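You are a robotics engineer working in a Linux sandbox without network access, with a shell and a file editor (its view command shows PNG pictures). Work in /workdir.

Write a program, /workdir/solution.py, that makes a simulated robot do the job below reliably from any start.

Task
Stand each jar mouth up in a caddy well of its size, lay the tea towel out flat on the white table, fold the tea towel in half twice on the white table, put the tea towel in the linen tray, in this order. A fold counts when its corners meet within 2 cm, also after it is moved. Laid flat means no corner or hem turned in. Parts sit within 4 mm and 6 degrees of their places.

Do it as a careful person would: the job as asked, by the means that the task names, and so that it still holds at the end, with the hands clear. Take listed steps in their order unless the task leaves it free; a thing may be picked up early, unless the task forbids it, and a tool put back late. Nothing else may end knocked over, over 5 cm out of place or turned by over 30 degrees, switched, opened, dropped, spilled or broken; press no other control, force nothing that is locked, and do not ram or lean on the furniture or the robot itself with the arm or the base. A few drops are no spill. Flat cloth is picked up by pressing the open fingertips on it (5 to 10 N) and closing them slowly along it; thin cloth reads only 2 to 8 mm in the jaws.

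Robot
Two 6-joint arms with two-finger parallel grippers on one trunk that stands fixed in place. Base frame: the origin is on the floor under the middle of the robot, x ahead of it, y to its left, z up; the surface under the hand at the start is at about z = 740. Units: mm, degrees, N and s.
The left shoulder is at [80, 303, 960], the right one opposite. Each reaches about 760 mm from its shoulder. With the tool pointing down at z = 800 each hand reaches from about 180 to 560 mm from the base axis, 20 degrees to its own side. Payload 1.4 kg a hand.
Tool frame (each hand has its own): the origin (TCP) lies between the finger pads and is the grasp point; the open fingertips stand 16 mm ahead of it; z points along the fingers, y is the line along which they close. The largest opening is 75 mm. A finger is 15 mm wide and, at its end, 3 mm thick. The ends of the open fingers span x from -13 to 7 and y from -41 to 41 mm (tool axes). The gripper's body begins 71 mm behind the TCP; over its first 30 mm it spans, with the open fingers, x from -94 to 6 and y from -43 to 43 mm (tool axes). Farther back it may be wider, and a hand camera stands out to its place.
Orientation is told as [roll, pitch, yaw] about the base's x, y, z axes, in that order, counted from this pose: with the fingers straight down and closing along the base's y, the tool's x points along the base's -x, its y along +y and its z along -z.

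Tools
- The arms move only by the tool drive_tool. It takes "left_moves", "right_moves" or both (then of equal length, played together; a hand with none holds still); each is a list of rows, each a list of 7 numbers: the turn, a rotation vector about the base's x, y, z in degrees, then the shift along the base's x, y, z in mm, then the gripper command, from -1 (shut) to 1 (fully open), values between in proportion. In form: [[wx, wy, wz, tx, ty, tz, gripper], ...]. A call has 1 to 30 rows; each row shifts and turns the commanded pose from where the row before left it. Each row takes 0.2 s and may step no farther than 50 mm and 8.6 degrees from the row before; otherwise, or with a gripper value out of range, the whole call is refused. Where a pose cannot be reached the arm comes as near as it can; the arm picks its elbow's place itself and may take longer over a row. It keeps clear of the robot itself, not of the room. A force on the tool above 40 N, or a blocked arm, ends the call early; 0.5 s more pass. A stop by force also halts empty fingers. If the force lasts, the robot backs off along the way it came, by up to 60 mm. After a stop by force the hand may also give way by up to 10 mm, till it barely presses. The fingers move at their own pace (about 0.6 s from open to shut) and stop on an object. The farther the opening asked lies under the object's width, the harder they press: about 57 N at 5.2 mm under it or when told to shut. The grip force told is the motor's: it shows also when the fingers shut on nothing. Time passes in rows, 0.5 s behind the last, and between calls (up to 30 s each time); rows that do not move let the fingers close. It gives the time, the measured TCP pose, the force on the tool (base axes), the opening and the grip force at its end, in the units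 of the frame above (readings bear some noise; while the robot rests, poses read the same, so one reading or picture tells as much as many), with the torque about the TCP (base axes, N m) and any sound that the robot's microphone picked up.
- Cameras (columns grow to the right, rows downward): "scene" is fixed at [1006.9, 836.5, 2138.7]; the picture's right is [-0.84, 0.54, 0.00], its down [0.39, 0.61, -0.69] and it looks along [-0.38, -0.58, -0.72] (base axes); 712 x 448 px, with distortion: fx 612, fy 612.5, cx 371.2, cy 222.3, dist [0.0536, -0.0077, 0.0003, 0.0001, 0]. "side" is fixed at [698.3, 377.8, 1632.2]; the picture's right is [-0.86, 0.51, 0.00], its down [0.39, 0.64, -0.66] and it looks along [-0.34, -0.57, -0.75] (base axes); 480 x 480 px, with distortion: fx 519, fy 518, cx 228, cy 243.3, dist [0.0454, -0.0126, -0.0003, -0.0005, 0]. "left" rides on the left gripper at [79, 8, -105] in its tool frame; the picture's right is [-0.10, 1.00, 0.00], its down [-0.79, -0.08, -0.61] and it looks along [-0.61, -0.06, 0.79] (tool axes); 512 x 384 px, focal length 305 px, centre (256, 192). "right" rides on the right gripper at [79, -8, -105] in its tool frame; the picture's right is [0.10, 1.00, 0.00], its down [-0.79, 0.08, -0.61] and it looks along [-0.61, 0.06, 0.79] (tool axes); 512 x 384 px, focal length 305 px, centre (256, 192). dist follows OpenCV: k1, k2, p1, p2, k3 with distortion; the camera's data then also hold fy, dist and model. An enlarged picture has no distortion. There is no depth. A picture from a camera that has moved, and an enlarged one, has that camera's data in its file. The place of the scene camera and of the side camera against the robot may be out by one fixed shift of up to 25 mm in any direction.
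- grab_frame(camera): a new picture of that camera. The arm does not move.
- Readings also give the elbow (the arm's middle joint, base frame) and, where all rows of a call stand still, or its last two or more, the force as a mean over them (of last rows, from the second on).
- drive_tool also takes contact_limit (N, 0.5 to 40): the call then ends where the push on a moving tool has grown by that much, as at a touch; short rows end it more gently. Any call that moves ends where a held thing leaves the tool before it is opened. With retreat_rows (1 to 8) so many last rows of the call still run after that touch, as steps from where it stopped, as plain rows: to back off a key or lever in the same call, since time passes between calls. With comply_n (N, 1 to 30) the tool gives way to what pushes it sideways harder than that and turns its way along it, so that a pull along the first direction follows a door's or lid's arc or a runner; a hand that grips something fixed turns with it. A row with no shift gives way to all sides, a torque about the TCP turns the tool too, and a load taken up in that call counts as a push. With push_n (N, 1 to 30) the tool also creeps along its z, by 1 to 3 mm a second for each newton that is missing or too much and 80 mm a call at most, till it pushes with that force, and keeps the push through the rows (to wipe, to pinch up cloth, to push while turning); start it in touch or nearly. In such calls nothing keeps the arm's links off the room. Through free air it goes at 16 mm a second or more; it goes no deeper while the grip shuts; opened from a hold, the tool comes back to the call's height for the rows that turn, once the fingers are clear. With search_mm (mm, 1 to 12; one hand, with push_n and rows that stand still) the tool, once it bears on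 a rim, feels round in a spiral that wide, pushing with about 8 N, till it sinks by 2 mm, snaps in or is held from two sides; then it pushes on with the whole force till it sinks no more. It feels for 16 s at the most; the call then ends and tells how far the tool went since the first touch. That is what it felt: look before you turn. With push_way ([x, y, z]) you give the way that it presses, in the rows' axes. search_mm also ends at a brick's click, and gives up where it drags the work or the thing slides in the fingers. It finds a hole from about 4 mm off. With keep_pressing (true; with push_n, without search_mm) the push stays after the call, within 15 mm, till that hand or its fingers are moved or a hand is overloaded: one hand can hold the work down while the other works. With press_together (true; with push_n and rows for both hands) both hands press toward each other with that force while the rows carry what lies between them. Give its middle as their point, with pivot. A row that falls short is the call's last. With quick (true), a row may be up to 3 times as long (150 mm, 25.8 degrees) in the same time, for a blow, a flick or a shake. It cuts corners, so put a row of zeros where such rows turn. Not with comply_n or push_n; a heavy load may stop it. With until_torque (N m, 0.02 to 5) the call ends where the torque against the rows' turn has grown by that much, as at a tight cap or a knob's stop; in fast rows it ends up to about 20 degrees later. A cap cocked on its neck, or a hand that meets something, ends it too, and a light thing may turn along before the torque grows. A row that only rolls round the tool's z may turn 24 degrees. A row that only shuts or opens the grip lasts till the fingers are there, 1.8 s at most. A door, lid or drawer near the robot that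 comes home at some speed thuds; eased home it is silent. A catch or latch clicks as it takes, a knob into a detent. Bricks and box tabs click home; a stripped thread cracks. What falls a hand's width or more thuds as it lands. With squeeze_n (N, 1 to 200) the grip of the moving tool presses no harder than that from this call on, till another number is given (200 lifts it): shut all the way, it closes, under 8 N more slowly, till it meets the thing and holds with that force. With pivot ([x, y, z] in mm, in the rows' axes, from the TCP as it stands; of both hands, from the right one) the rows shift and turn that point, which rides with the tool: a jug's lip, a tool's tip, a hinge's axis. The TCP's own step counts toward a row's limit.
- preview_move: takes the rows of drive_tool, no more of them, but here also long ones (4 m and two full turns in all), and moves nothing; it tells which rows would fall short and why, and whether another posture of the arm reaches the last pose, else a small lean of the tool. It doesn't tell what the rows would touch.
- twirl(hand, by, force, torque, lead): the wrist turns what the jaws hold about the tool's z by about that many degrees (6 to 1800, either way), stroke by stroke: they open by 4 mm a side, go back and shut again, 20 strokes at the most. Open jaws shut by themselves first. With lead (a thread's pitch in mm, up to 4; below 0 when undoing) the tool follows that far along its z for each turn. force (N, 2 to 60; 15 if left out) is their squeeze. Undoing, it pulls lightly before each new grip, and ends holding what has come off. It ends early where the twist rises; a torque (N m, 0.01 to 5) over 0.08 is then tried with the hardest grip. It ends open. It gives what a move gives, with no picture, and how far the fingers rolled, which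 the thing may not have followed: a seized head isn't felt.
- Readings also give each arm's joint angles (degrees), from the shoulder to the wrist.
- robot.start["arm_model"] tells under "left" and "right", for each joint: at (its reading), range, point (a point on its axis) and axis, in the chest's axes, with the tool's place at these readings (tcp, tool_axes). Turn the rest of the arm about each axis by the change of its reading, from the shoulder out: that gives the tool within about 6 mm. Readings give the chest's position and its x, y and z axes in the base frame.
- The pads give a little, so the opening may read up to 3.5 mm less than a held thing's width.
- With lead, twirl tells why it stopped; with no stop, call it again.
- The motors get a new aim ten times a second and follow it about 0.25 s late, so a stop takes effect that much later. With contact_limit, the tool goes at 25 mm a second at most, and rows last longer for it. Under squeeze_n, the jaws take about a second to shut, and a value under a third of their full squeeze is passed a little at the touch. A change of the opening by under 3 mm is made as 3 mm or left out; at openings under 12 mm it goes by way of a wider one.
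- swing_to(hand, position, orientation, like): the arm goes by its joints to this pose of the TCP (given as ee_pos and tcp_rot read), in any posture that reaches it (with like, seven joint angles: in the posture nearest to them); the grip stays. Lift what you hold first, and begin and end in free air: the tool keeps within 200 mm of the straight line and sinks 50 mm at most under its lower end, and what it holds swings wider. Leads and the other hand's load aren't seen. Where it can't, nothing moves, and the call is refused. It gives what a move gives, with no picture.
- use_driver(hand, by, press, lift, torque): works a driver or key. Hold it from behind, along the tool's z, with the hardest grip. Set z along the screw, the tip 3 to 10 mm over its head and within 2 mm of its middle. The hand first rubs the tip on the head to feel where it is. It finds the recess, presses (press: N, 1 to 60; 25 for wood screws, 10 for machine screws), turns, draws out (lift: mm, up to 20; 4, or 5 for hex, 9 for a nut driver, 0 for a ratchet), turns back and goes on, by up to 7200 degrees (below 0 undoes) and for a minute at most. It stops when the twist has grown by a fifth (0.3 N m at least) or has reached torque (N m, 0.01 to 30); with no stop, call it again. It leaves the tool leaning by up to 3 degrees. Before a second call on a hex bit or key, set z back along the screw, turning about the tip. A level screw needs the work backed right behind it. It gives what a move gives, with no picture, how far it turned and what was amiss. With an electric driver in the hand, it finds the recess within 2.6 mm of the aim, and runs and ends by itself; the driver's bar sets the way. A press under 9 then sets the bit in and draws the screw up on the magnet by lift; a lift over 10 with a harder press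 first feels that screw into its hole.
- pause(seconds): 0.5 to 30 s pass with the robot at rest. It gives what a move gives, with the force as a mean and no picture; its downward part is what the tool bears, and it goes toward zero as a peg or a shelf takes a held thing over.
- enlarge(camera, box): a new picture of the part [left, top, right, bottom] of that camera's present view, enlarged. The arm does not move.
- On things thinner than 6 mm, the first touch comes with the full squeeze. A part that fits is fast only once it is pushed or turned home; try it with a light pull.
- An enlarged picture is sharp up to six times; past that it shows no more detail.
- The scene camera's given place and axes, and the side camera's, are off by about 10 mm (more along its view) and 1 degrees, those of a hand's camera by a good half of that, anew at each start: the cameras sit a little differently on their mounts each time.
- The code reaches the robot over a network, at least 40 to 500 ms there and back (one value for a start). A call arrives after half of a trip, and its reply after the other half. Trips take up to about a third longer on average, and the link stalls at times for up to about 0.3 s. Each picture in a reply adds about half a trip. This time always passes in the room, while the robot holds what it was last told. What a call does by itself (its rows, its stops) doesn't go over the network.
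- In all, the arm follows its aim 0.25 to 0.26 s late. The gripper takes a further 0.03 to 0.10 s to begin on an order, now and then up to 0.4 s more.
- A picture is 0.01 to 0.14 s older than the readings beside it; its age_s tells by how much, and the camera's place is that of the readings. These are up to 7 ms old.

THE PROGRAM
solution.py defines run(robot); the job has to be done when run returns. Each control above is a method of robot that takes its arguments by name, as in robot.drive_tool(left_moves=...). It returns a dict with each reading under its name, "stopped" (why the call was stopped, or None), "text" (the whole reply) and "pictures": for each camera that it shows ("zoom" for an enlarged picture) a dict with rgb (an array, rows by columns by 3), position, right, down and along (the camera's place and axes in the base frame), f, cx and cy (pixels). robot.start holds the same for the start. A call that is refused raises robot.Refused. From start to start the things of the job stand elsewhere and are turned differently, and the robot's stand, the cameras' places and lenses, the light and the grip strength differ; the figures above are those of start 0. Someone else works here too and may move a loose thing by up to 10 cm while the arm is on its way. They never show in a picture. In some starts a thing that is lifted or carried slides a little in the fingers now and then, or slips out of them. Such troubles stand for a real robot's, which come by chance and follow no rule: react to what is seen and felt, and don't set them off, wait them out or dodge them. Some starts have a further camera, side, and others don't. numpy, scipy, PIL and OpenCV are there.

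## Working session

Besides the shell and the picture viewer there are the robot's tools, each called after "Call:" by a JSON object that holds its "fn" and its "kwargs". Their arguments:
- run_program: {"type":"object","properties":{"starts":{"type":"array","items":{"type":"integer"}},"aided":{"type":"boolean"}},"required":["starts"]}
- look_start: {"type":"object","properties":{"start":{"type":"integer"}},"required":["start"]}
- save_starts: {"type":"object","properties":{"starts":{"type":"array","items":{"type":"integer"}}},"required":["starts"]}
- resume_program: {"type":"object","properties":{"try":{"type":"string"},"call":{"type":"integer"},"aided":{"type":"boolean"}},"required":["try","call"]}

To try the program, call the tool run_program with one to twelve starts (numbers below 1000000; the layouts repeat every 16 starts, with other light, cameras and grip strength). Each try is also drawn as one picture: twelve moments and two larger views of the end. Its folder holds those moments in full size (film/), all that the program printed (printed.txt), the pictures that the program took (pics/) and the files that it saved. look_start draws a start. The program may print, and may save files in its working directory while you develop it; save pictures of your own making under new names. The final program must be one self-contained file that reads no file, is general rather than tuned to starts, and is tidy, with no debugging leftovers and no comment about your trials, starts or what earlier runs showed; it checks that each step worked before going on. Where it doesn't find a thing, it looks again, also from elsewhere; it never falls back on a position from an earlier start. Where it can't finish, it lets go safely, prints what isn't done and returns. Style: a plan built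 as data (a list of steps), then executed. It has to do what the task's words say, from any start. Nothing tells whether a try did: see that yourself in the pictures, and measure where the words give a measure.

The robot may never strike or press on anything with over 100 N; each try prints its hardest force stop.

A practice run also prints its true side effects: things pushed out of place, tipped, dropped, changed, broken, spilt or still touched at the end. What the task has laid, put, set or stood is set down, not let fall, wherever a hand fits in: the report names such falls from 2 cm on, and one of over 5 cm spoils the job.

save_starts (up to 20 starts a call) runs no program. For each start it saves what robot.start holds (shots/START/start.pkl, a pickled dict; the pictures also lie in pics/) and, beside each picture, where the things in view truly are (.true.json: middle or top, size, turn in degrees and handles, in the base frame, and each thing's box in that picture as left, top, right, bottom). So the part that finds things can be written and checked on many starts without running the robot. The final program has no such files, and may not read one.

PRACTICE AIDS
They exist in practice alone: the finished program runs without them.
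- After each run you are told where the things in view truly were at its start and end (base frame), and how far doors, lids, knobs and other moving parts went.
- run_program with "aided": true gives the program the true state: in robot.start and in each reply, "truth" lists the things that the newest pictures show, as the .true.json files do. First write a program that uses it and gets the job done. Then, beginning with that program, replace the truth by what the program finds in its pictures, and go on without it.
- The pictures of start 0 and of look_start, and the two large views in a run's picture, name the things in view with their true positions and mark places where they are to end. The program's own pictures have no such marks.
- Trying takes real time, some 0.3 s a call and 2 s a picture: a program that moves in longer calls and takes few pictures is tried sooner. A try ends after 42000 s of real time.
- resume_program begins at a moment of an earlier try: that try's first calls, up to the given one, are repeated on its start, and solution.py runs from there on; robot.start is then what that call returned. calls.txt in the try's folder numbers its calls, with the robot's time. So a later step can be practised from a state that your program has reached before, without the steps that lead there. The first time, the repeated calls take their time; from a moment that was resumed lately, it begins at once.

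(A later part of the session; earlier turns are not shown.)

View /workdir/runs/006_start8/film.png

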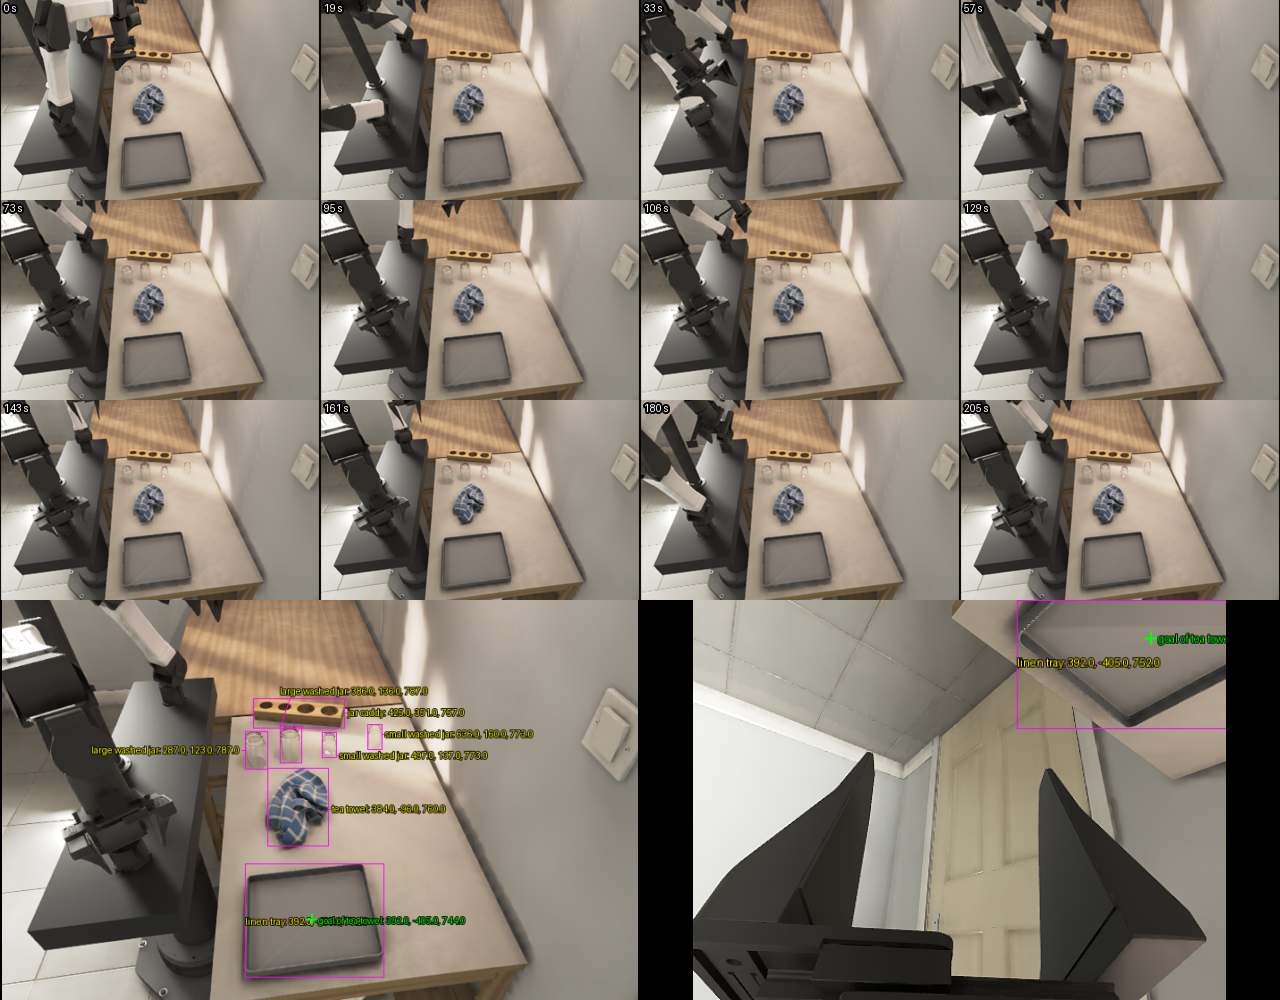

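```bash
cd /workdir; cat > dev/lg.py <<'E'
import pickle,cv2,numpy as np,glob,sys
sys.path.insert(0,'/workdir/dev')
np.set_printoptions(precision=2,suppress=True,linewidth=200)
def load(run,decode=True):
    out=[]
    with open(f'/workdir/runs/{run}/log.pk','rb') as f:
        while True:
            try: n,k,r=pickle.load(f)
            except EOFError: break
            if decode:
                for p in r['pictures'].values(): p['rgb']=cv2.imdecode(p['rgb'],1)
            out.append((n,k,r))
    return out
E
python3 - <<'E'
import sys; sys.path.insert(0,'dev')
from lg import *
import collections,re
C=collections.Counter()
for s in [0,1,2,3,4,5,6,8,10,11,13,15]:
    L=load(f'006_start{s}',False)
    for i,(n,k,r) in enumerate(L):
        if n=='drive_tool':
            ex=[l for l in r['text'].split('\n') if not re.match(r'(left|right)_|time|chest|truth',l)]
            for e in ex:
                key=re.sub(r'[-\d.]+','#',e)[:200]; C[key]+=1
                if C[key]<3 or s==8: print(s,i,e[:300])
print(C)
E
```

```text
0 1 left joints allow a turn about the tool's z of: [140.0, -140.0]
0 3 right joints allow a turn about the tool's z of: [140.0, -140.0]
0 4 left joints allow a turn about the tool's z of: [20.0, -220.0]
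0 26 right joints allow a turn about the tool's z of: [170.0, -70.0]
1 21 right hand out of reach, approached as far as the arm can: row 15 (row 15: joint 4 at its end (1 is at the shoulder); short by 24.0 mm and 7.0 degrees)
1 30 right hand out of reach, approached as far as the arm can: row 11 (row 11: the arm can't take that pose from this posture; short by 3.0 mm and 1.0 degrees)
8 1 left joints allow a turn about the tool's z of: [140.0, -140.0]
8 3 right joints allow a turn about the tool's z of: [140.0, -140.0]
8 5 left joints allow a turn about the tool's z of: [130.0, -140.0]
8 7 right joints allow a turn about the tool's z of: [130.0, -140.0]
8 9 left joints allow a turn about the tool's z of: [140.0, -140.0]
8 10 right joints allow a turn about the tool's z of: [30.0, -40.0]
8 13 right joints allow a turn about the tool's z of: [70.0, -210.0]
8 14 right joints allow a turn about the tool's z of: [10.0, -160.0]
8 15 right joints allow a turn about the tool's z of: [250.0, -20.0]
8 16 right joints allow a turn about the tool's z of: [250.0, -20.0]
8 19 right joints allow a turn about the tool's z of: [30.0, -210.0]
8 20 right joints allow a turn about the tool's z of: [30.0, -210.0]
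8 23 right joints allow a turn about the tool's z of: [30.0, -230.0]
8 24 right joints allow a turn about the tool's z of: [30.0, -220.0]
8 27 right joints allow a turn about the tool's z of: [200.0, -30.0]
8 30 right joints allow a turn about the tool's z of: [140.0, -140.0]
8 31 left joints allow a turn about the tool's z of: [180.0, -60.0]
8 33 left joints allow a turn about the tool's z of: [10.0, -230.0]
8 35 left joints allow a turn about the tool's z of: [10.0, -240.0]
8 37 left joints allow a turn about the tool's z of: [40.0, -210.0]
8 39 left joints allow a turn about the tool's z of: [30.0, -220.0]
8 41 left joints allow a turn about the tool's z of: [20.0, -220.0]
8 43 left joints allow a turn about the tool's z of: [70.0, -180.0]
8 45 left joints allow a turn about the tool's z of: [40.0, -200.0]
8 47 left joints allow a turn about the tool's z of: [20.0, -220.0]
8 49 left hand out of reach, approached as far as the arm can: row 9 (row 9: the arm would meet the robot's body; short by 18.0 mm and 4.0 degrees)
8 49 left joints allow a turn about the tool's z of: [40.0, 0.0]
8 51 left joints allow a turn about the tool's z of: [150.0, -60.0]
8 53 left joints allow a turn about the tool's z of: [210.0, -40.0]
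8 55 left joints allow a turn about the tool's z of: [120.0, -150.0]
8 62 left joints allow a turn about the tool's z of: [110.0, -140.0]
8 64 left joints allow a turn about the tool's z of: [110.0, -140.0]
8 66 left joints allow a turn about the tool's z of: [110.0, -140.0]
8 68 left joints allow a turn about the tool's z of: [110.0, -140.0]
8 70 left joints allow a turn about the tool's z of: [100.0, -160.0]
8 71 left joints allow a turn about the tool's z of: [110.0, -150.0]
8 72 left joints allow a turn about the tool's z of: [110.0, -150.0]
8 73 left joints allow a turn about the tool's z of: [110.0, -150.0]
8 74 left joints allow a turn about the tool's z of: [100.0, -150.0]
8 75 left joints allow a turn about the tool's z of: [90.0, -160.0]
8 76 left joints allow a turn about the tool's z of: [110.0, -150.0]
8 77 left joints allow a turn about the tool's z of: [100.0, -150.0]
8 78 left joints allow a turn about the tool's z of: [110.0, -150.0]
8 79 left joints allow a turn about the tool's z of: [100.0, -150.0]
8 80 left joints allow a turn about the tool's z of: [100.0, -160.0]
8 81 left joints allow a turn about the tool's z of: [100.0, -150.0]
8 82 left joints allow a turn about the tool's z of: [110.0, -150.0]
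8 83 left joints allow a turn about the tool's z of: [110.0, -150.0]
8 84 left joints allow a turn about the tool's z of: [100.0, -150.0]
8 85 left joints allow a turn about the tool's z of: [90.0, -170.0]
8 86 left joints allow a turn about the tool's z of: [110.0, -150.0]
8 87 left joints allow a turn about the tool's z of: [100.0, -150.0]
8 88 left joints allow a turn about the tool's z of: [110.0, -150.0]
8 89 left joints allow a turn about the tool's z of: [100.0, -150.0]
8 90 left joints allow a turn about the tool's z of: [90.0, -160.0]
8 91 left joints allow a turn about the tool's z of: [110.0, -150.0]
8 92 left joints allow a turn about the tool's z of: [100.0, -150.0]
8 93 left joints allow a turn about the tool's z of: [100.0, -150.0]
8 94 left joints allow a turn about the tool's z of: [100.0, -150.0]
8 96 left joints allow a turn about the tool's z of: [120.0, -140.0]
8 97 right joints allow a turn about the tool's z of: [130.0, -130.0]
8 99 right joints allow a turn about the tool's z of: [130.0, -130.0]
8 101 right joints allow a turn about the tool's z of: [130.0, -130.0]
8 103 right joints allow a turn about the tool's z of: [130.0, -130.0]
8 105 right joints allow a turn about the tool's z of: [130.0, -120.0]
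8 106 right joints allow a turn about the tool's z of: [130.0, -120.0]
8 107 right joints allow a turn about the tool's z of: [130.0, -120.0]
8 108 right joints allow a turn about the tool's z of: [130.0, -120.0]
8 109 right joints allow a turn about the tool's z of: [130.0, -120.0]
8 110 right joints allow a turn about the tool's z of: [130.0, -120.0]
8 111 right joints allow a turn about the tool's z of: [130.0, -120.0]
8 112 right joints allow a turn about the tool's z of: [130.0, -120.0]
8 113 right joints allow a turn about the tool's z of: [130.0, -120.0]
8 114 right joints allow a turn about the tool's z of: [130.0, -120.0]
8 115 right joints allow a turn about the tool's z of: [130.0, -130.0]
8 116 right joints allow a turn about the tool's z of: [130.0, -130.0]
8 117 right joints allow a turn about the tool's z of: [130.0, -120.0]
8 118 right joints allow a turn about the tool's z of: [130.0, -130.0]
8 119 right joints allow a turn about the tool's z of: [130.0, -120.0]
8 120 right joints allow a turn about the tool's z of: [130.0, -130.0]
8 121 right joints allow a turn about the tool's z of: [130.0, -120.0]
8 122 right joints allow a turn about the tool's z of: [130.0, -130.0]
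8 123 right joints allow a turn about the tool's z of: [130.0, -120.0]
8 124 right joints allow a turn about the tool's z of: [130.0, -130.0]
8 125 right joints allow a turn about the tool's z of: [130.0, -120.0]
8 127 right joints allow a turn about the tool's z of: [130.0, -140.0]
13 16 left hand out of reach, approached as far as the arm can: row 18 (row 18: the arm would meet the robot's body; short by 4.0 mm and 3.0 degrees)
13 52 left hand out of reach, approached as far as the arm can: row 1 (row 1: joint 4 at its end (1 is at the shoulder); short by 10.0 mm and 2.0 degrees)
13 54 left hand out of reach, approached as far as the arm can: row 3 (row 3: joint 4 at its end (1 is at the shoulder); short by 22.0 mm and 8.0 degrees)
Counter({"left joints allow a turn about the tool's z of: [#, #]": 437, "right joints allow a turn about the tool's z of: [#, #]": 434, 'left hand out of reach, approached as far as the arm can: row # (row #: joint # at its end (# is at the shoulder); short by # mm and # degrees)': 4, "left hand out of reach, approached as far as the arm can: row # (row #: the arm would meet the robot's body; short by # mm and # degrees)": 3, 'right hand out of reach, approached as far as the arm can: row # (row #: joint # at its end (# is at the shoulder); short by # mm and # degrees)': 1, "right hand out of reach, approached as far as the arm can: row # (row #: the arm can't take that pose from this posture; short by # mm and # degrees)": 1})
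```

```bash
cd /workdir; cat > dev/t5.py <<'E'
from lg import *
from sol import *
for s,calls in [(1,(21,30)),(8,(49,10)),(13,(16,52,54)),(0,()),(2,()),(3,()),(4,()),(5,()),(6,()),(10,()),(11,()),(15,())]:
    L=load(f'006_start{s}',False)
    arms={h:Arm(h,L[0][2]) for h in('left','right')}; pose={h:a.forward(a.read) for h,a in arms.items()}
    if s==1: print([j['range'] for j in L[0][2]['arm_model']['left']['joints']] if 'joints' in L[0][2]['arm_model']['left'] else L[0][2]['arm_model']['left'])
    for i,(n,k,r) in enumerate(L):
        if n!='drive_tool': continue
        for h,a in arms.items():
            p,R=pose[h]; Q=[]
            for row in k.get(h+'_moves',[]):
                p=p+row[3:6]; R=from_rotvec(np.radians(row[:3]))@R; Q.append(a.inverse(p,R))
            pose[h]=p,R; a.take(r)
            if Q and 'out of reach' in r['text']:
                t=[l for l in r['text'].split('\n') if 'out of reach' in l][0]; j=int(t.split('row ')[1].split()[0])
                print(s,i,h,t[50:],len(Q),r['stopped']); print(np.array(Q[max(j-2,0):j+1])/DEG); print(' read',a.read/DEG,a.pose[0], [k for k in r if 'reach' in k])
                from_room=Room(); from_room.jars=[]; c,rad=a.balls(Q[j-1],75); g=from_room.free_space(c)-rad; print(' gap',g.min(),g.argmin(),c[g.argmin()], gap_between(a,Q[j-1],arms['left' if h=='right' else 'right'],arms['left' if h=='right' else 'right'].read))
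E
python3 dev/t5.py
```

```text
{'at': [15.81, 12.72, 0.0, 93.85, 73.22, 90.41, 15.65], 'range': [[-148.0, 173.0], [-88.0, 118.0], [0.0, 0.0], [2.0, 175.0], [-88.0, 88.0], [2.0, 178.0], [-118.0, 118.0]], 'point': [[60.0, 300.0, -40.9], [79.2, 294.5, 0.0], [79.2, 294.5, 0.0], [135.1, 278.7, 257.5], [377.6, 210.1, 245.2], [415.8, 199.2, 171.3], [378.0, 210.2, 135.9]], 'axis': [[0.0, 0.0, -1.0], [0.2724, 0.9622, 0.0], [0.0, 0.0, 0.0], [0.2724, 0.9622, 0.0], [0.2724, 0.9622, 0.0], [0.9622, -0.2724, 0.0037], [-0.0055, -0.0059, 1.0]], 'slides': [False, False, False, False, False, False, False], 'tcp': [334.7, 211.1, 4.6], 'tool_axes': [[-1.0, 0.0027, -0.0055], [0.0027, 1.0, 0.0059], [0.0055, 0.0059, -1.0]]}
1 21 right arm can: row 15 (row 15: joint 4 at its end (1 is at the shoulder); short by 24.0 mm and 7.0 degrees) 19 None
[[  65.42  -32.12   57.28   80.76  -11.23   74.89]
 [-111.37  -14.19   61.14  209.54   10.12  -97.3 ]
 [-109.63  -12.79   61.38  209.2     9.52  -93.08]]
 read [ 53.22 -31.66  57.25  80.33 -21.76  71.44] [  59.29 -133.32 1357.28] ['right hand out of reach, approached as far as the arm can']
 gap 65.24095545315106 0 [  41.62 -131.83 1402.76] 300.80755126366273
1 30 right arm can: row 11 (row 11: the arm can't take that pose from this posture; short by 3.0 mm and 1.0 degrees) 14 None
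[[-137.66  -26.14   86.82  192.14    0.48  104.37]
 [-140.31  -23.46   84.5   194.23    2.27  101.11]
 [-141.26  -22.51   83.69  194.97    2.9    99.94]]
 read [ 61.13 -54.62  99.59  55.88  14.77 -84.46] [ 208.42 -206.33 1279.04] ['right hand out of reach, approached as far as the arm can']
 gap 115.87252098427416 40 [  76.96 -285.93 1056.87] 346.3640435266525
8 49 left rm can: row 9 (row 9: the arm would meet the robot's body; short by 18.0 mm and 4.0 degrees) 12 None
[[ 44.58 -43.13 136.46  75.84  29.5   36.09]
 [ 44.15 -47.83 139.    77.42  30.32  31.86]
 [ 43.99 -49.54 139.92  78.    30.61  30.32]]
 read [ 44.64 -43.17 135.43  75.1   28.06  38.13] [170.88 333.64 965.96] ['left hand out of reach, approached as far as the arm can']
 gap 39.0962146077602 0 [165.39 343.26 937.1 ] 263.0788180553818
13 16 left rm can: row 18 (row 18: the arm would meet the robot's body; short by 4.0 mm and 3.0 degrees) 22 None
[[-64.82 -34.37 133.77  57.63 -10.16  -4.75]
 [-68.25 -36.83 137.11  56.15 -12.51  -0.37]
 [-70.15 -38.19 138.95  55.33 -13.82   2.05]]
 read [-66.36 -35.01 134.79  57.85 -10.43  -3.7 ] [152.35 156.87 954.98] ['left hand out of reach, approached as far as the arm can']
 gap 35.39854027109436 10 [126.22 135.44 933.4 ] 244.61745373907212
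13 52 left rm can: row 1 (row 1: joint 4 at its end (1 is at the shoulder); short by 10.0 mm and 2.0 degrees) 10 None
[[ 37.04 -17.84  86.96  85.87   4.28  -3.62]
 [ 31.39 -18.2   87.54  85.36   4.14  -2.48]]
 read [ 39.8  -16.82  85.78  87.09   5.46  -7.02] [ 232.39  416.12 1118.65] ['left hand out of reach, approached as far as the arm can']
 gap 119.52207659622377 40 [  50.14  292.56 1060.52] 327.9954279915466
13 54 left rm can: row 3 (row 3: joint 4 at its end (1 is at the shoulder); short by 22.0 mm and 8.0 degrees) 19 None
[[ 16.98 -19.03  88.84  84.2    3.85  -0.38]
 [ 23.21 -18.58  88.13  84.85   4.05  -2.03]
 [ 29.45 -18.13  87.42  85.5    4.24  -3.68]]
 read [ 47.89 -12.33  82.09  87.47   4.43 -13.38] [ 227.79  451.38 1120.02] ['left hand out of reach, approached as far as the arm can']
 gap 119.09473858096226 40 [  47.45  294.62 1060.09] 345.3580038187726
13 56 left rm can: row 3 (row 3: joint 4 at its end (1 is at the shoulder); short by 12.0 mm and 4.0 degrees) 30 None
[[-17.06 -18.73  88.96  83.57   3.47   0.36]
 [-10.33 -18.13  88.31  83.9    3.46  -0.97]
 [ -3.6  -17.53  87.65  84.24   3.46  -2.3 ]]
 read [ 49.    -0.21  71.32  88.29  -2.52 -29.92] [ 254.66  501.65 1118.51] ['left hand out of reach, approached as far as the arm can']
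 gap 119.35761696927602 40 [  47.35  302.31 1060.36] 394.4125715001037
13 59 left rm can: row 1 (row 1: joint 4 at its end (1 is at the shoulder); short by 12.0 mm and 4.0 degrees) 22 None
[[-59.59 -18.81  89.19  83.11   3.06   1.12]
 [-53.63 -17.7   88.11  83.33   2.65  -0.77]]
 read [ 48.05   1.    70.22  88.34  -4.61 -35.18] [ 260.99  505.76 1117.92] ['left hand out of reach, approached as far as the arm can']
 gap 65.4415224202155 18 [ 125.47   79.33 1185.76] 226.52279369609994
15 37 left rm can: row 14 (row 14: the arm would meet the robot's body; short by 3.0 mm and 1.0 degrees) 16 None
[[ 27.13 -29.69 132.76  78.71  26.39   1.71]
 [ 27.18 -30.49 133.42  78.72  26.77   0.29]
 [ 27.18 -30.49 133.42  78.72  26.77   0.29]]
 read [ 26.83 -29.08 131.64  78.29  25.49   2.92] [176.63 281.32 970.38] ['left hand out of reach, approached as far as the arm can']
 gap 42.66507488224636 0 [159.41 299.56 940.67] 333.91641437902643
```

```bash
cd /workdir; python3 - <<'E'
import sys; sys.path.insert(0,'dev')
from lg import *
from mont import mont
import re
ims=[]
for s,idx in [(8,(34,38,44)),(11,(28,46,55)),(2,(15,44,45))]:
    L=load(f'006_start{s}')
    for i in idx: ims.append(list(L[i][2]['pictures'].values())[0]['rgb'][...,::-1])
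for s in (15,10,5,13,0):
    L=load(f'006_start{s}')
    f=[int(l[1:].split()[0]) for l in open(f'runs/006_start{s}/out.txt') if 'sight_caddy (False' in l and 'None' not in l]
    print(s,f)
    for i in f[-2:]: ims.append(list(L[i][2]['pictures'].values())[0]['rgb'][...,::-1])
mont(ims,4,'view/a.png',300)
E
```

```text
15 [42, 43]
10 [15]
5 []
13 [30, 33, 36]
0 [17, 20, 29]
```

View /workdir/view/a.png

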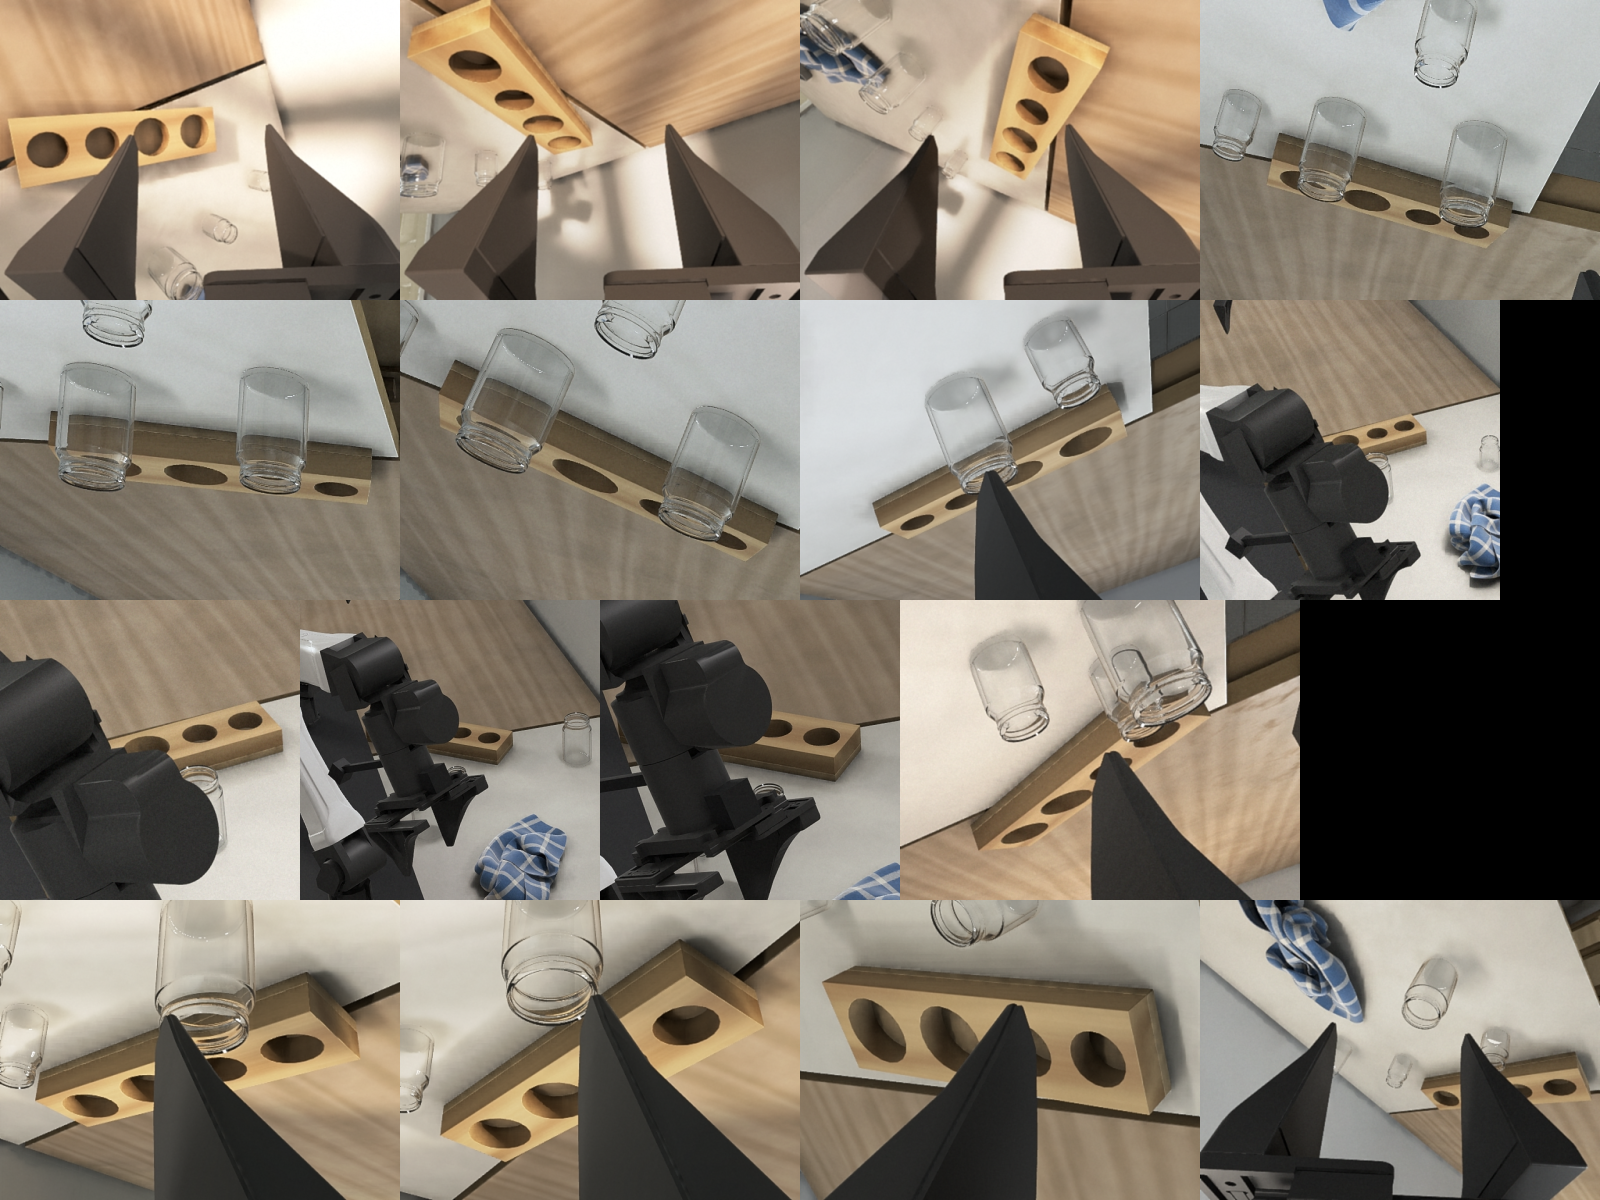

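```bash
cd /workdir
cat > dev/t6.py <<'E'
from lg import *
from sol import *
from mont import mont
ims=[]
for s in map(int,sys.argv[1:]):
    st,views,fixed,sweep=pickle.load(open(f'/workdir/runs/006_start{s}/state.pk','rb'))
    g=Grid([350,0],950,4)
    for vs in (fixed[:2],sweep+views):
        acc=0;w=0
        for v in vs:
            v.refresh(); m=g.map(v,v.unhidden(),740)*(v.depth(at_height(g.points,740))>50)
            m=m/np.maximum(norm(at_height(g.points,740)-v.position),1)**4
            acc=acc+g.map(v,v.rgb.astype(np.float32),740)*m[...,None]; w=w+m
        ims.append((acc/np.maximum(w,1e-20)[...,None]).astype(np.uint8)[::-1,:,::-1])
mont(ims,4,'/workdir/view/a.png',400)
E
python3 dev/t6.py 0 2 4 5 11 15
```

```text
(no output)
```

View /workdir/view/a.png

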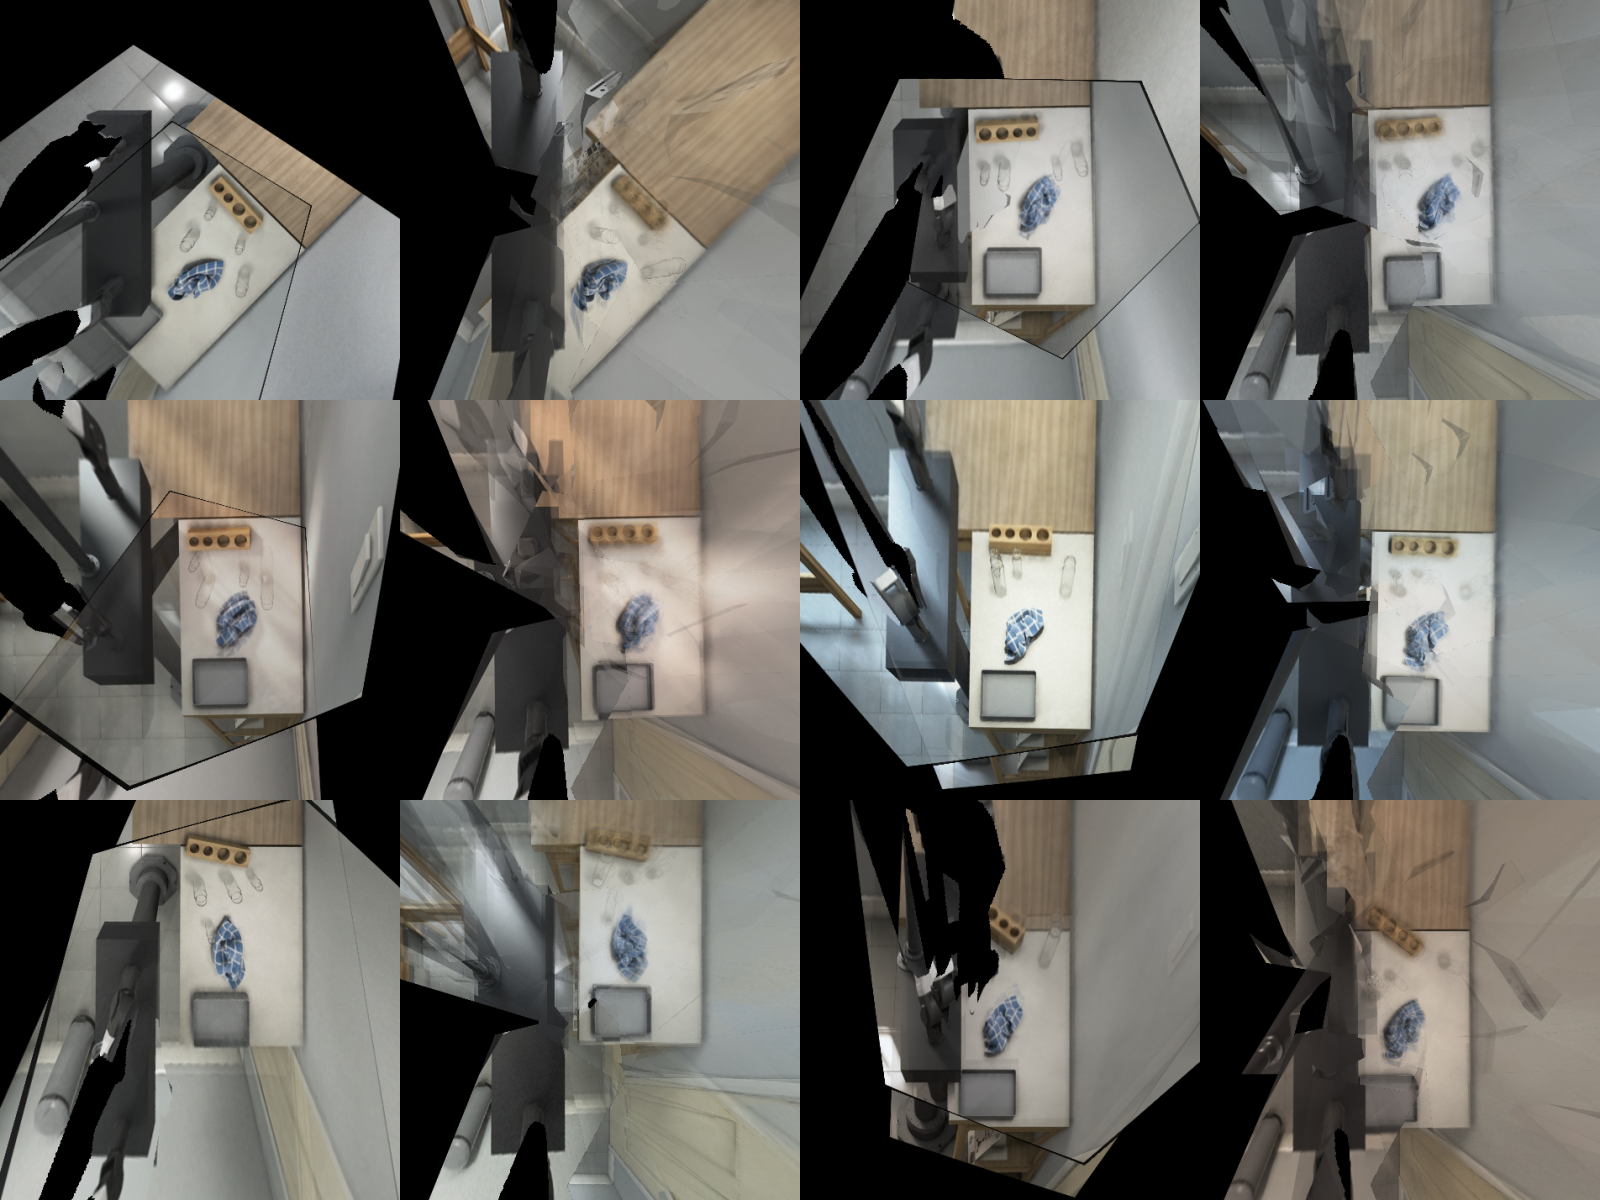

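```bash
cd /workdir; python3 - <<'E'
s=open('src/10_arm.py').read()
s=s.replace('''        read = q - self.offset
        return (np.minimum(read - JOINT_LOW, JOINT_HIGH - read) - JOINT_RESERVE).min(axis=-1)
''','''        read = q - self.offset
        pitches = np.cumsum(read[..., 1:4], axis=-1) - [0, FOREARM_BEND, 0]
        wrist_out = SHOULDER_OUT + np.sin(pitches) @ [UPPER_ARM, FOREARM, WRIST_LINK]
        ranges = np.minimum(read - JOINT_LOW, JOINT_HIGH - read) - JOINT_RESERVE
        return np.minimum(ranges.min(axis=-1), (wrist_out - LEAST_WRIST_OUT) / UPPER_ARM)
''')
s=s.replace("JOINT_RESERVE = np.array([6, 5, 12, 3, 5, 3]) * DEG\n","JOINT_RESERVE = np.array([6, 5, 12, 3, 5, 3]) * DEG\nLEAST_WRIST_OUT = 80.0\n")
open('src/10_arm.py','w').write(s)

s=open('src/20_rig.py').read()
old=s[s.index("            for arm, part in parts.items():\n                arm.aim = arm.read"):s.index("        return reply\n\n    @staticmethod\n    def rows")]
new='''            for arm, part in parts.items():
                arm.aim = part[-1]
            fault = reply["stopped"] or next((key for key in reply if "out of reach" in key), None)
            if fault:
                for arm in parts:
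                    self.resync(arm)
                raise Trouble(f"a move fell short: {fault}")
'''
s=s.replace(old,new)
open('src/20_rig.py','w').write(s)
E
cat > dev/t7.py <<'E'
from lg import *
from sol import *
from mont import mont
ims=[]
for s,which in [(2,0),(2,1),(15,1),(5,2),(0,3),(11,2)]:
    st,views,fixed,sweep=pickle.load(open(f'/workdir/runs/006_start{s}/state.pk','rb'))
    v=fixed[which].refresh(); im=v.rgb[...,::-1].copy()
    cs,_=cv2.findContours((v.unhidden()==0).astype(np.uint8),cv2.RETR_LIST,cv2.CHAIN_APPROX_NONE); cv2.drawContours(im,cs,-1,(0,255,0),1)
    for z in (TRUNK_TOP,TRUNK_BOTTOM):
        c=at_height(TRUNK_MIDDLE+TRUNK_HALF*[[1,1],[1,-1],[-1,-1],[-1,1]],z); cv2.polylines(im,[v.project(c).astype(np.int32)],True,(0,0,255),1)
    cv2.polylines(im,[v.project(np.array([[0,0,890],[0,0,1400.]])).astype(np.int32)],True,(0,255,255),1)
    ims.append(im)
mont(ims,3,'/workdir/view/a.png',440)
E
python3 build.py x_calib.py; python3 dev/t7.py
```

```text
1115 lines
```

View /workdir/view/a.png

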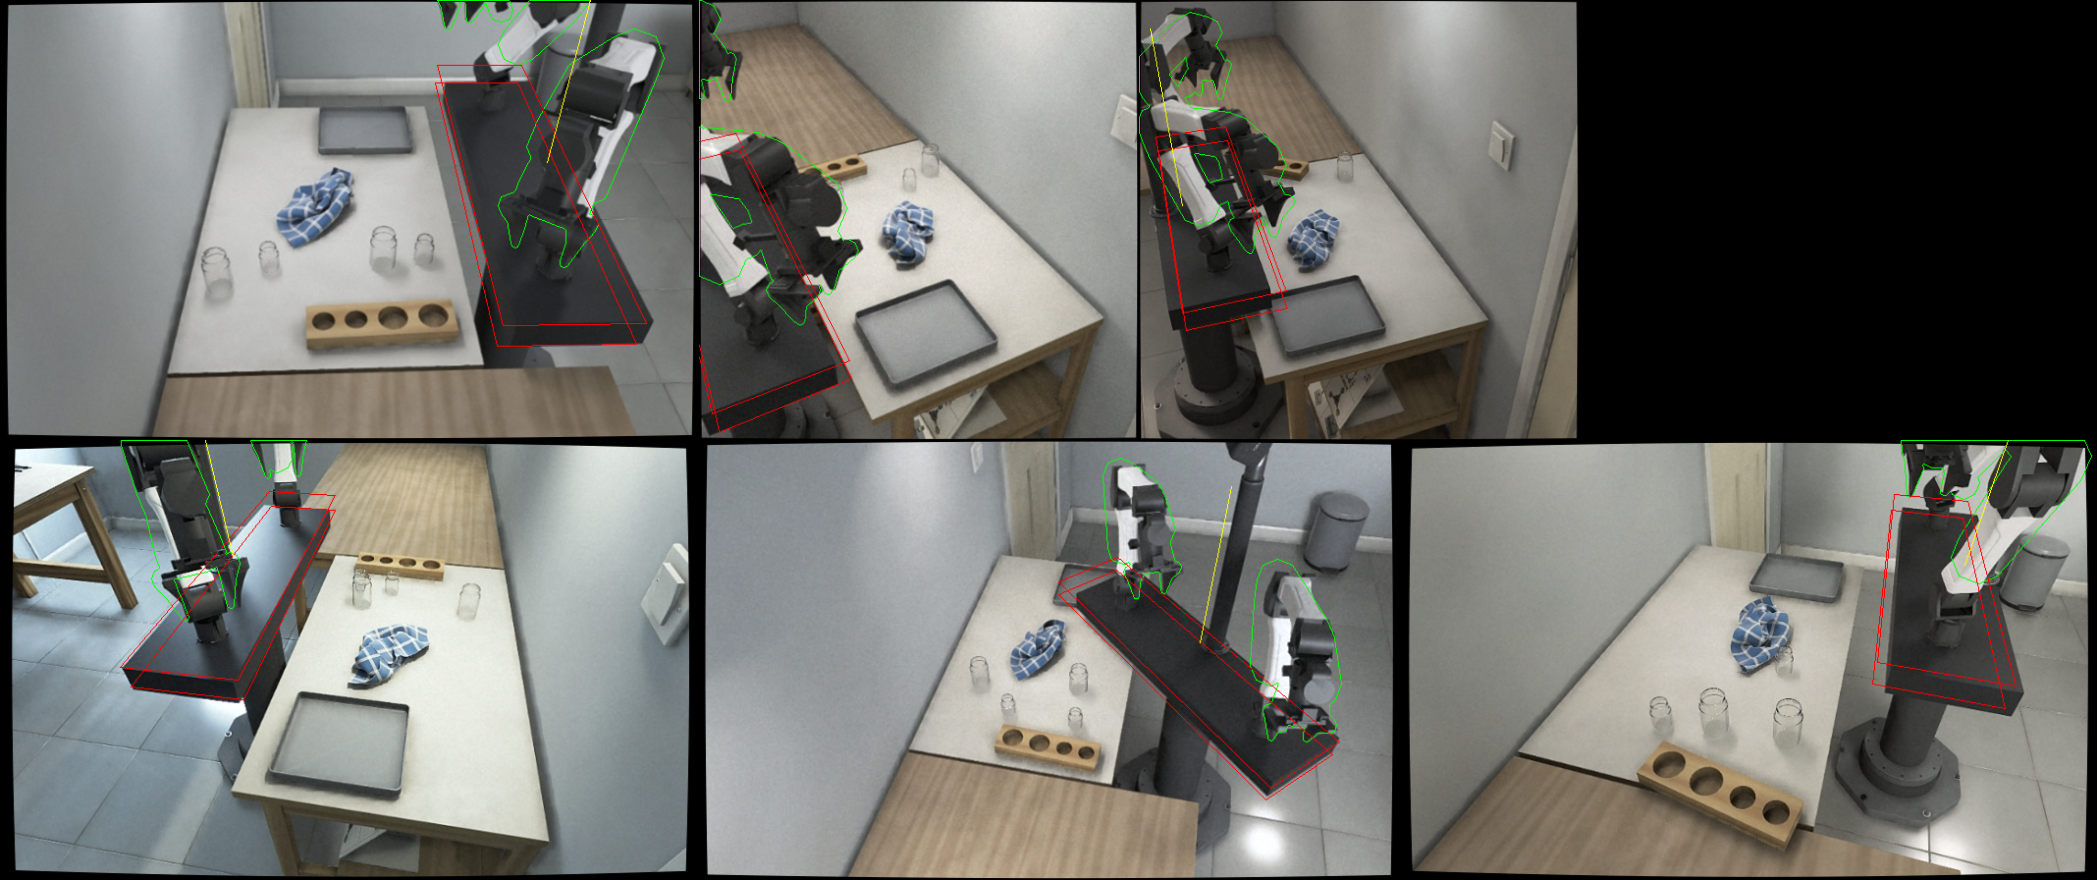

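```bash
cd /workdir; python3 - <<'E'
s=open('src/45_room.py').read()
s=s.replace("TRUNK_MIDDLE, TRUNK_HALF = np.array([75.0, 0.0]), np.array([120.0, 465.0])\nTRUNK_BOTTOM, TRUNK_TOP = 840.0, 895.0\n","")
s=s.replace("norm(points[..., :2]) - 70]","norm(points[..., :2] - MAST_PLACE) - MAST_RADIUS - 30]")
s=s.replace("        return (gaps - radii).min(axis=-1)\n","        return np.minimum((gaps - radii).min(axis=-1), arm.own_gap(centres, radii))\n")
s=s.replace("FINGER_COUNT = 2 * len(FINGER_BALLS)\n","")
open('src/45_room.py','w').write(s)
s=open('src/10_arm.py').read()
s=s.replace("\n\nclass Arm:",'''FINGER_COUNT = 2 * len(FINGER_BALLS)
HAND_COUNT = FINGER_COUNT + len(HAND_BALLS)

TRUNK_MIDDLE, TRUNK_HALF = np.array([57.0, 0.0]), np.array([123.0, 463.0])
TRUNK_BOTTOM, TRUNK_TOP = 838.0, 892.0
MAST_PLACE, MAST_RADIUS = np.array([-40.0, 0.0]), 35.0


class Arm:''',1)
s=s.rstrip()+'''

    def own_gap(self, centres, radii):
        """Distance from the hand to the arm's own shoulder."""
        return (norm(centres - self.base) - radii)[..., :HAND_COUNT].min(axis=-1) - 70


'''
open('src/10_arm.py','w').write(s)
s=open('src/30_view.py').read()
old=s[s.index("    def unhidden(self):"):s.index("    def find_edges")]
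new='''    def unhidden(self):
        """1 where the picture shows the room, 0 where the robot may be in the way."""
        rim = heading(np.arange(0, 2 * np.pi, np.pi / 4))[:, :2] @ self.axes[:, :2].T
        slab = np.stack(np.meshgrid(np.linspace(-1, 1, 5), np.linspace(-1, 1, 15)), -1) * TRUNK_HALF
        mast = np.linspace(at_height(MAST_PLACE, TRUNK_TOP), at_height(MAST_PLACE, 1500.0), 8)
        bodies = [np.array([at_height(TRUNK_MIDDLE + slab, z) for z in (TRUNK_BOTTOM, TRUNK_TOP)]),
                  mast[:, None] + MAST_RADIUS * rim]
        for arm, read, sense, width in self.postures:
            centres, radii = arm.balls(arm.to_true(read, sense), width)
            parts = [range(7), range(5, 10), range(10, 17), range(15, 20), range(20, 24)]
            if arm is not self.camera.arm:
                parts += [range(20, 27), range(27, 30), (25, 26, 30, 31), range(31, 37), range(36, 41)]
                bodies.append(np.array([centres[-1], arm.base - 40 * UP])[:, None] + 46 * rim)
            bodies += [centres[part, None] + (radii[part, None, None] + 3) * rim for part in map(list, parts)]
        mask = cv2.erode(self.filled, disc(2))
        for body in bodies:
            body = body[self.depth(body) > 15]
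            if len(body) > 2:
                cv2.fillConvexPoly(mask, cv2.convexHull(self.project(body).astype(np.int32)), 0)
        return mask.astype(np.float32)

'''
s=s.replace(old,new)
s=s.replace('''        if picture.get("dist") is not None:''','''        self.filled = np.ones(self.rgb.shape[:2], np.uint8)
        if picture.get("dist") is not None:''')
s=s.replace('''            self.rgb = cv2.undistort(self.rgb, lens, np.array(picture["dist"], float), None, ideal)
''','''            self.rgb, self.filled = (cv2.undistort(image, lens, np.array(picture["dist"], float), None, ideal)
                                     for image in (self.rgb, self.filled))
''')
open('src/30_view.py','w').write(s)
s=open('src/40_find.py').read()
s=s.rstrip()+'''


def edge_map(views, grid, z, mix):
    """The mean slope of brightness that the views show at height z, as two images (x and y)."""
    total, weight = np.zeros((2,) + grid.points.shape[:2], np.float32), 0.0
    for view in views:
        scale = view.focal / max(view.position[2] - z, 200) * grid.cell
        shade = grid.map(view, np.log(blur(view.rgb, max(0.6, 0.3 * scale)) @ np.float32(mix) + 20), z)
        slopes = np.array(np.gradient(blur(shade, 0.8))[::-1])
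        ahead = view.depth(at_height(grid.points, z)) > 50
        shown = cv2.erode(np.uint8(ahead & (grid.map(view, view.unhidden(), z) > 0.9)), disc(3))
        shown = shown * np.float32(unit(view.position - at_height(grid.points, z))[..., 2])
        total += shown * slopes / (np.hypot(*slopes) + 0.04)
        weight = weight + shown
    return total / (weight + 0.3)


def best_rectangle(grid, slopes, half, allowed, sign=1):
    """The score and place of the oblong that is most clearly brighter (or darker) than its surround."""
    middle, size = (len(allowed) - 1) / 2, allowed.shape
    reach, best = np.round(half / grid.cell).astype(int), (-np.inf, None)
    for degrees in np.arange(0, 180, 0.4 * grid.cell / half[0] / DEG * 3):
        warp = cv2.getRotationMatrix2D((middle, middle), degrees, 1)
        axes, score = turn_about(2, degrees * DEG)[:2, :2], 0
        for axis in (0, 1):
            across = cv2.warpAffine(np.tensordot(np.float32(axes[:, axis]), slopes, 1), warp, size)
            side = cv2.blur(across, tuple(np.roll([1, 2 * reach[1 - axis]], axis).tolist()))
            for way in (1, -1):
                score = score + np.sqrt(np.maximum(sign * way * np.roll(side, way * reach[axis], 1 - axis), 0))
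        score = score / 4 * cv2.warpAffine(np.float32(allowed), warp, size)
        _, peak, _, cell = cv2.minMaxLoc(score)
        if peak > best[0]:
            best = (peak, [*grid.to_room(middle + axes @ (np.array(cell) - middle)), degrees * DEG])
    return best


def find_table(views, caddy):
    grid = Grid(caddy.middle, 1150, 8)
    near_caddy = norm(grid.points - caddy.middle[:2]) < norm(TABLE_HALF) + 80
    return best_rectangle(grid, edge_map(views, grid, TABLE_Z, (0, 0.4, 0.6)), TABLE_HALF, near_caddy)


def find_tray(views, table):
    grid = Grid(table.middle, 600, 5)
    slopes = edge_map(views, grid, TRAY_TOP - 5, (0.3, 0.4, 0.3))
    return best_rectangle(grid, slopes, TRAY_HALF + 2, table.outside(grid.points) < -30, sign=-1)


'''
open('src/40_find.py','w').write(s)
E
python3 build.py x_calib.py
cat >> dev/lg.py <<'E'
def state(run):
    import sol
    S=pickle.load(open(f'/workdir/runs/{run}/state.pk','rb'))
    for vs in S[1:]:
        for v in vs:
            if not hasattr(v,'filled'): v.filled=(v.rgb.max(2)>0).astype(np.uint8) if not v.camera.arm else np.ones(v.rgb.shape[:2],np.uint8)
            v.refresh()
    return S
def to_mine(st,n):
    """rigid map truth->my frame from the caddy"""
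    import truth,sol
    c=truth.things(n%16)[0]; T=sol.Landmark.caddy([*c['centre'][:2],np.radians(c['yaw']+90)])
    a=sol.bearing(st.room.caddy.middle)-sol.bearing(T.middle); R=sol.turn_about(2,a); d=st.room.caddy.middle-R@T.middle
    return lambda p:R@np.array(p,float)+d, a
ALL=[0,1,2,3,4,5,6,8,10,11,13,15]
E
cat > dev/t8.py <<'E'
from lg import *
from sol import *
import truth,time
a=state('006_start8')[0].arms[0]
for q in ([44.15,-47.83,139,77.42,30.32,31.86],[44.64,-43.17,135.43,75.1,28.06,38.13],[-68.25,-36.83,137.11,56.15,-12.51,-0.37],[27.18,-30.49,133.42,78.72,26.77,0.29],FOLDED/DEG): print(a.own_gap(*a.balls(np.array(q)*DEG,75)))
for s in ALL:
    st,views,fixed,sweep=state(f'006_start{s}'); f,ang=to_mine(st,s)
    vs=[v for v in fixed if v.camera in st.fixed][:2]+sweep
    t=time.time(); sc,pl=find_table(vs,st.room.caddy); tab=Landmark.table(pl); sc2,pl2=find_tray(vs,tab)
    T={t['name']:t for t in truth.things(s)}
    tt=T.get('white table',dict(top=[323,-373,740],yaw=45)); tr=T.get('linen tray') or T['tray']
    print(s,'%.2f %.2f %.1fs'%(sc,sc2,time.time()-t),(np.array(pl)-[*f(tt['top'])[:2],tt['yaw']*DEG+ang])/[1,1,DEG],(np.array(pl2)-[*f(tr.get('centre') or tr['top'])[:2],tr['yaw']*DEG+ang])/[1,1,DEG])
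E
python3 dev/t8.py
```

```text
1174 lines
-25.763408514011317
-11.186664925985596
-22.040784887862145
15.446161559740077
56.627303882003446
0 0.54 0.46 1.3s [-3.13 10.54 -0.26] [306.66 152.61 210.78]
1 0.66 0.55 1.3s [-8.95 -5.62 -1.05] [ -8.86  -6.35 267.35]
2 0.68 0.55 1.4s [3.78 3.57 0.28] [ 6.62 14.24 89.61]
3 0.56 0.57 1.1s [-5.06  2.19  0.14] [ 1.69 -1.67 94.79]
4 0.65 0.54 1.2s [-0.48 -5.1  -0.08] [ 21.48  -3.   182.17]
5 0.70 0.66 1.2s [  1.72 -16.01   1.13] [ 6.03 -9.07 91.67]
6 0.52 0.56 1.1s [ 9.28  0.8  -0.49] [  3.44 -17.22  91.5 ]
8 0.51 0.57 1.1s [ 2.04 -1.41  0.4 ] [-1.21  6.06 88.53]
10 0.62 0.54 1.1s [-5.53 -6.45 -0.61] [ 21.36   4.17 180.43]
11 0.63 0.57 1.1s [ -2.75 -18.77   2.22] [-5.83 -4.37 90.34]
13 0.57 0.49 1.3s [ 0.98 12.6  -0.73] [686.61 281.14 269.69]
15 0.55 0.61 1.2s [ 7.44 -2.49 -0.31] [-1.28 -7.89 90.23]
```

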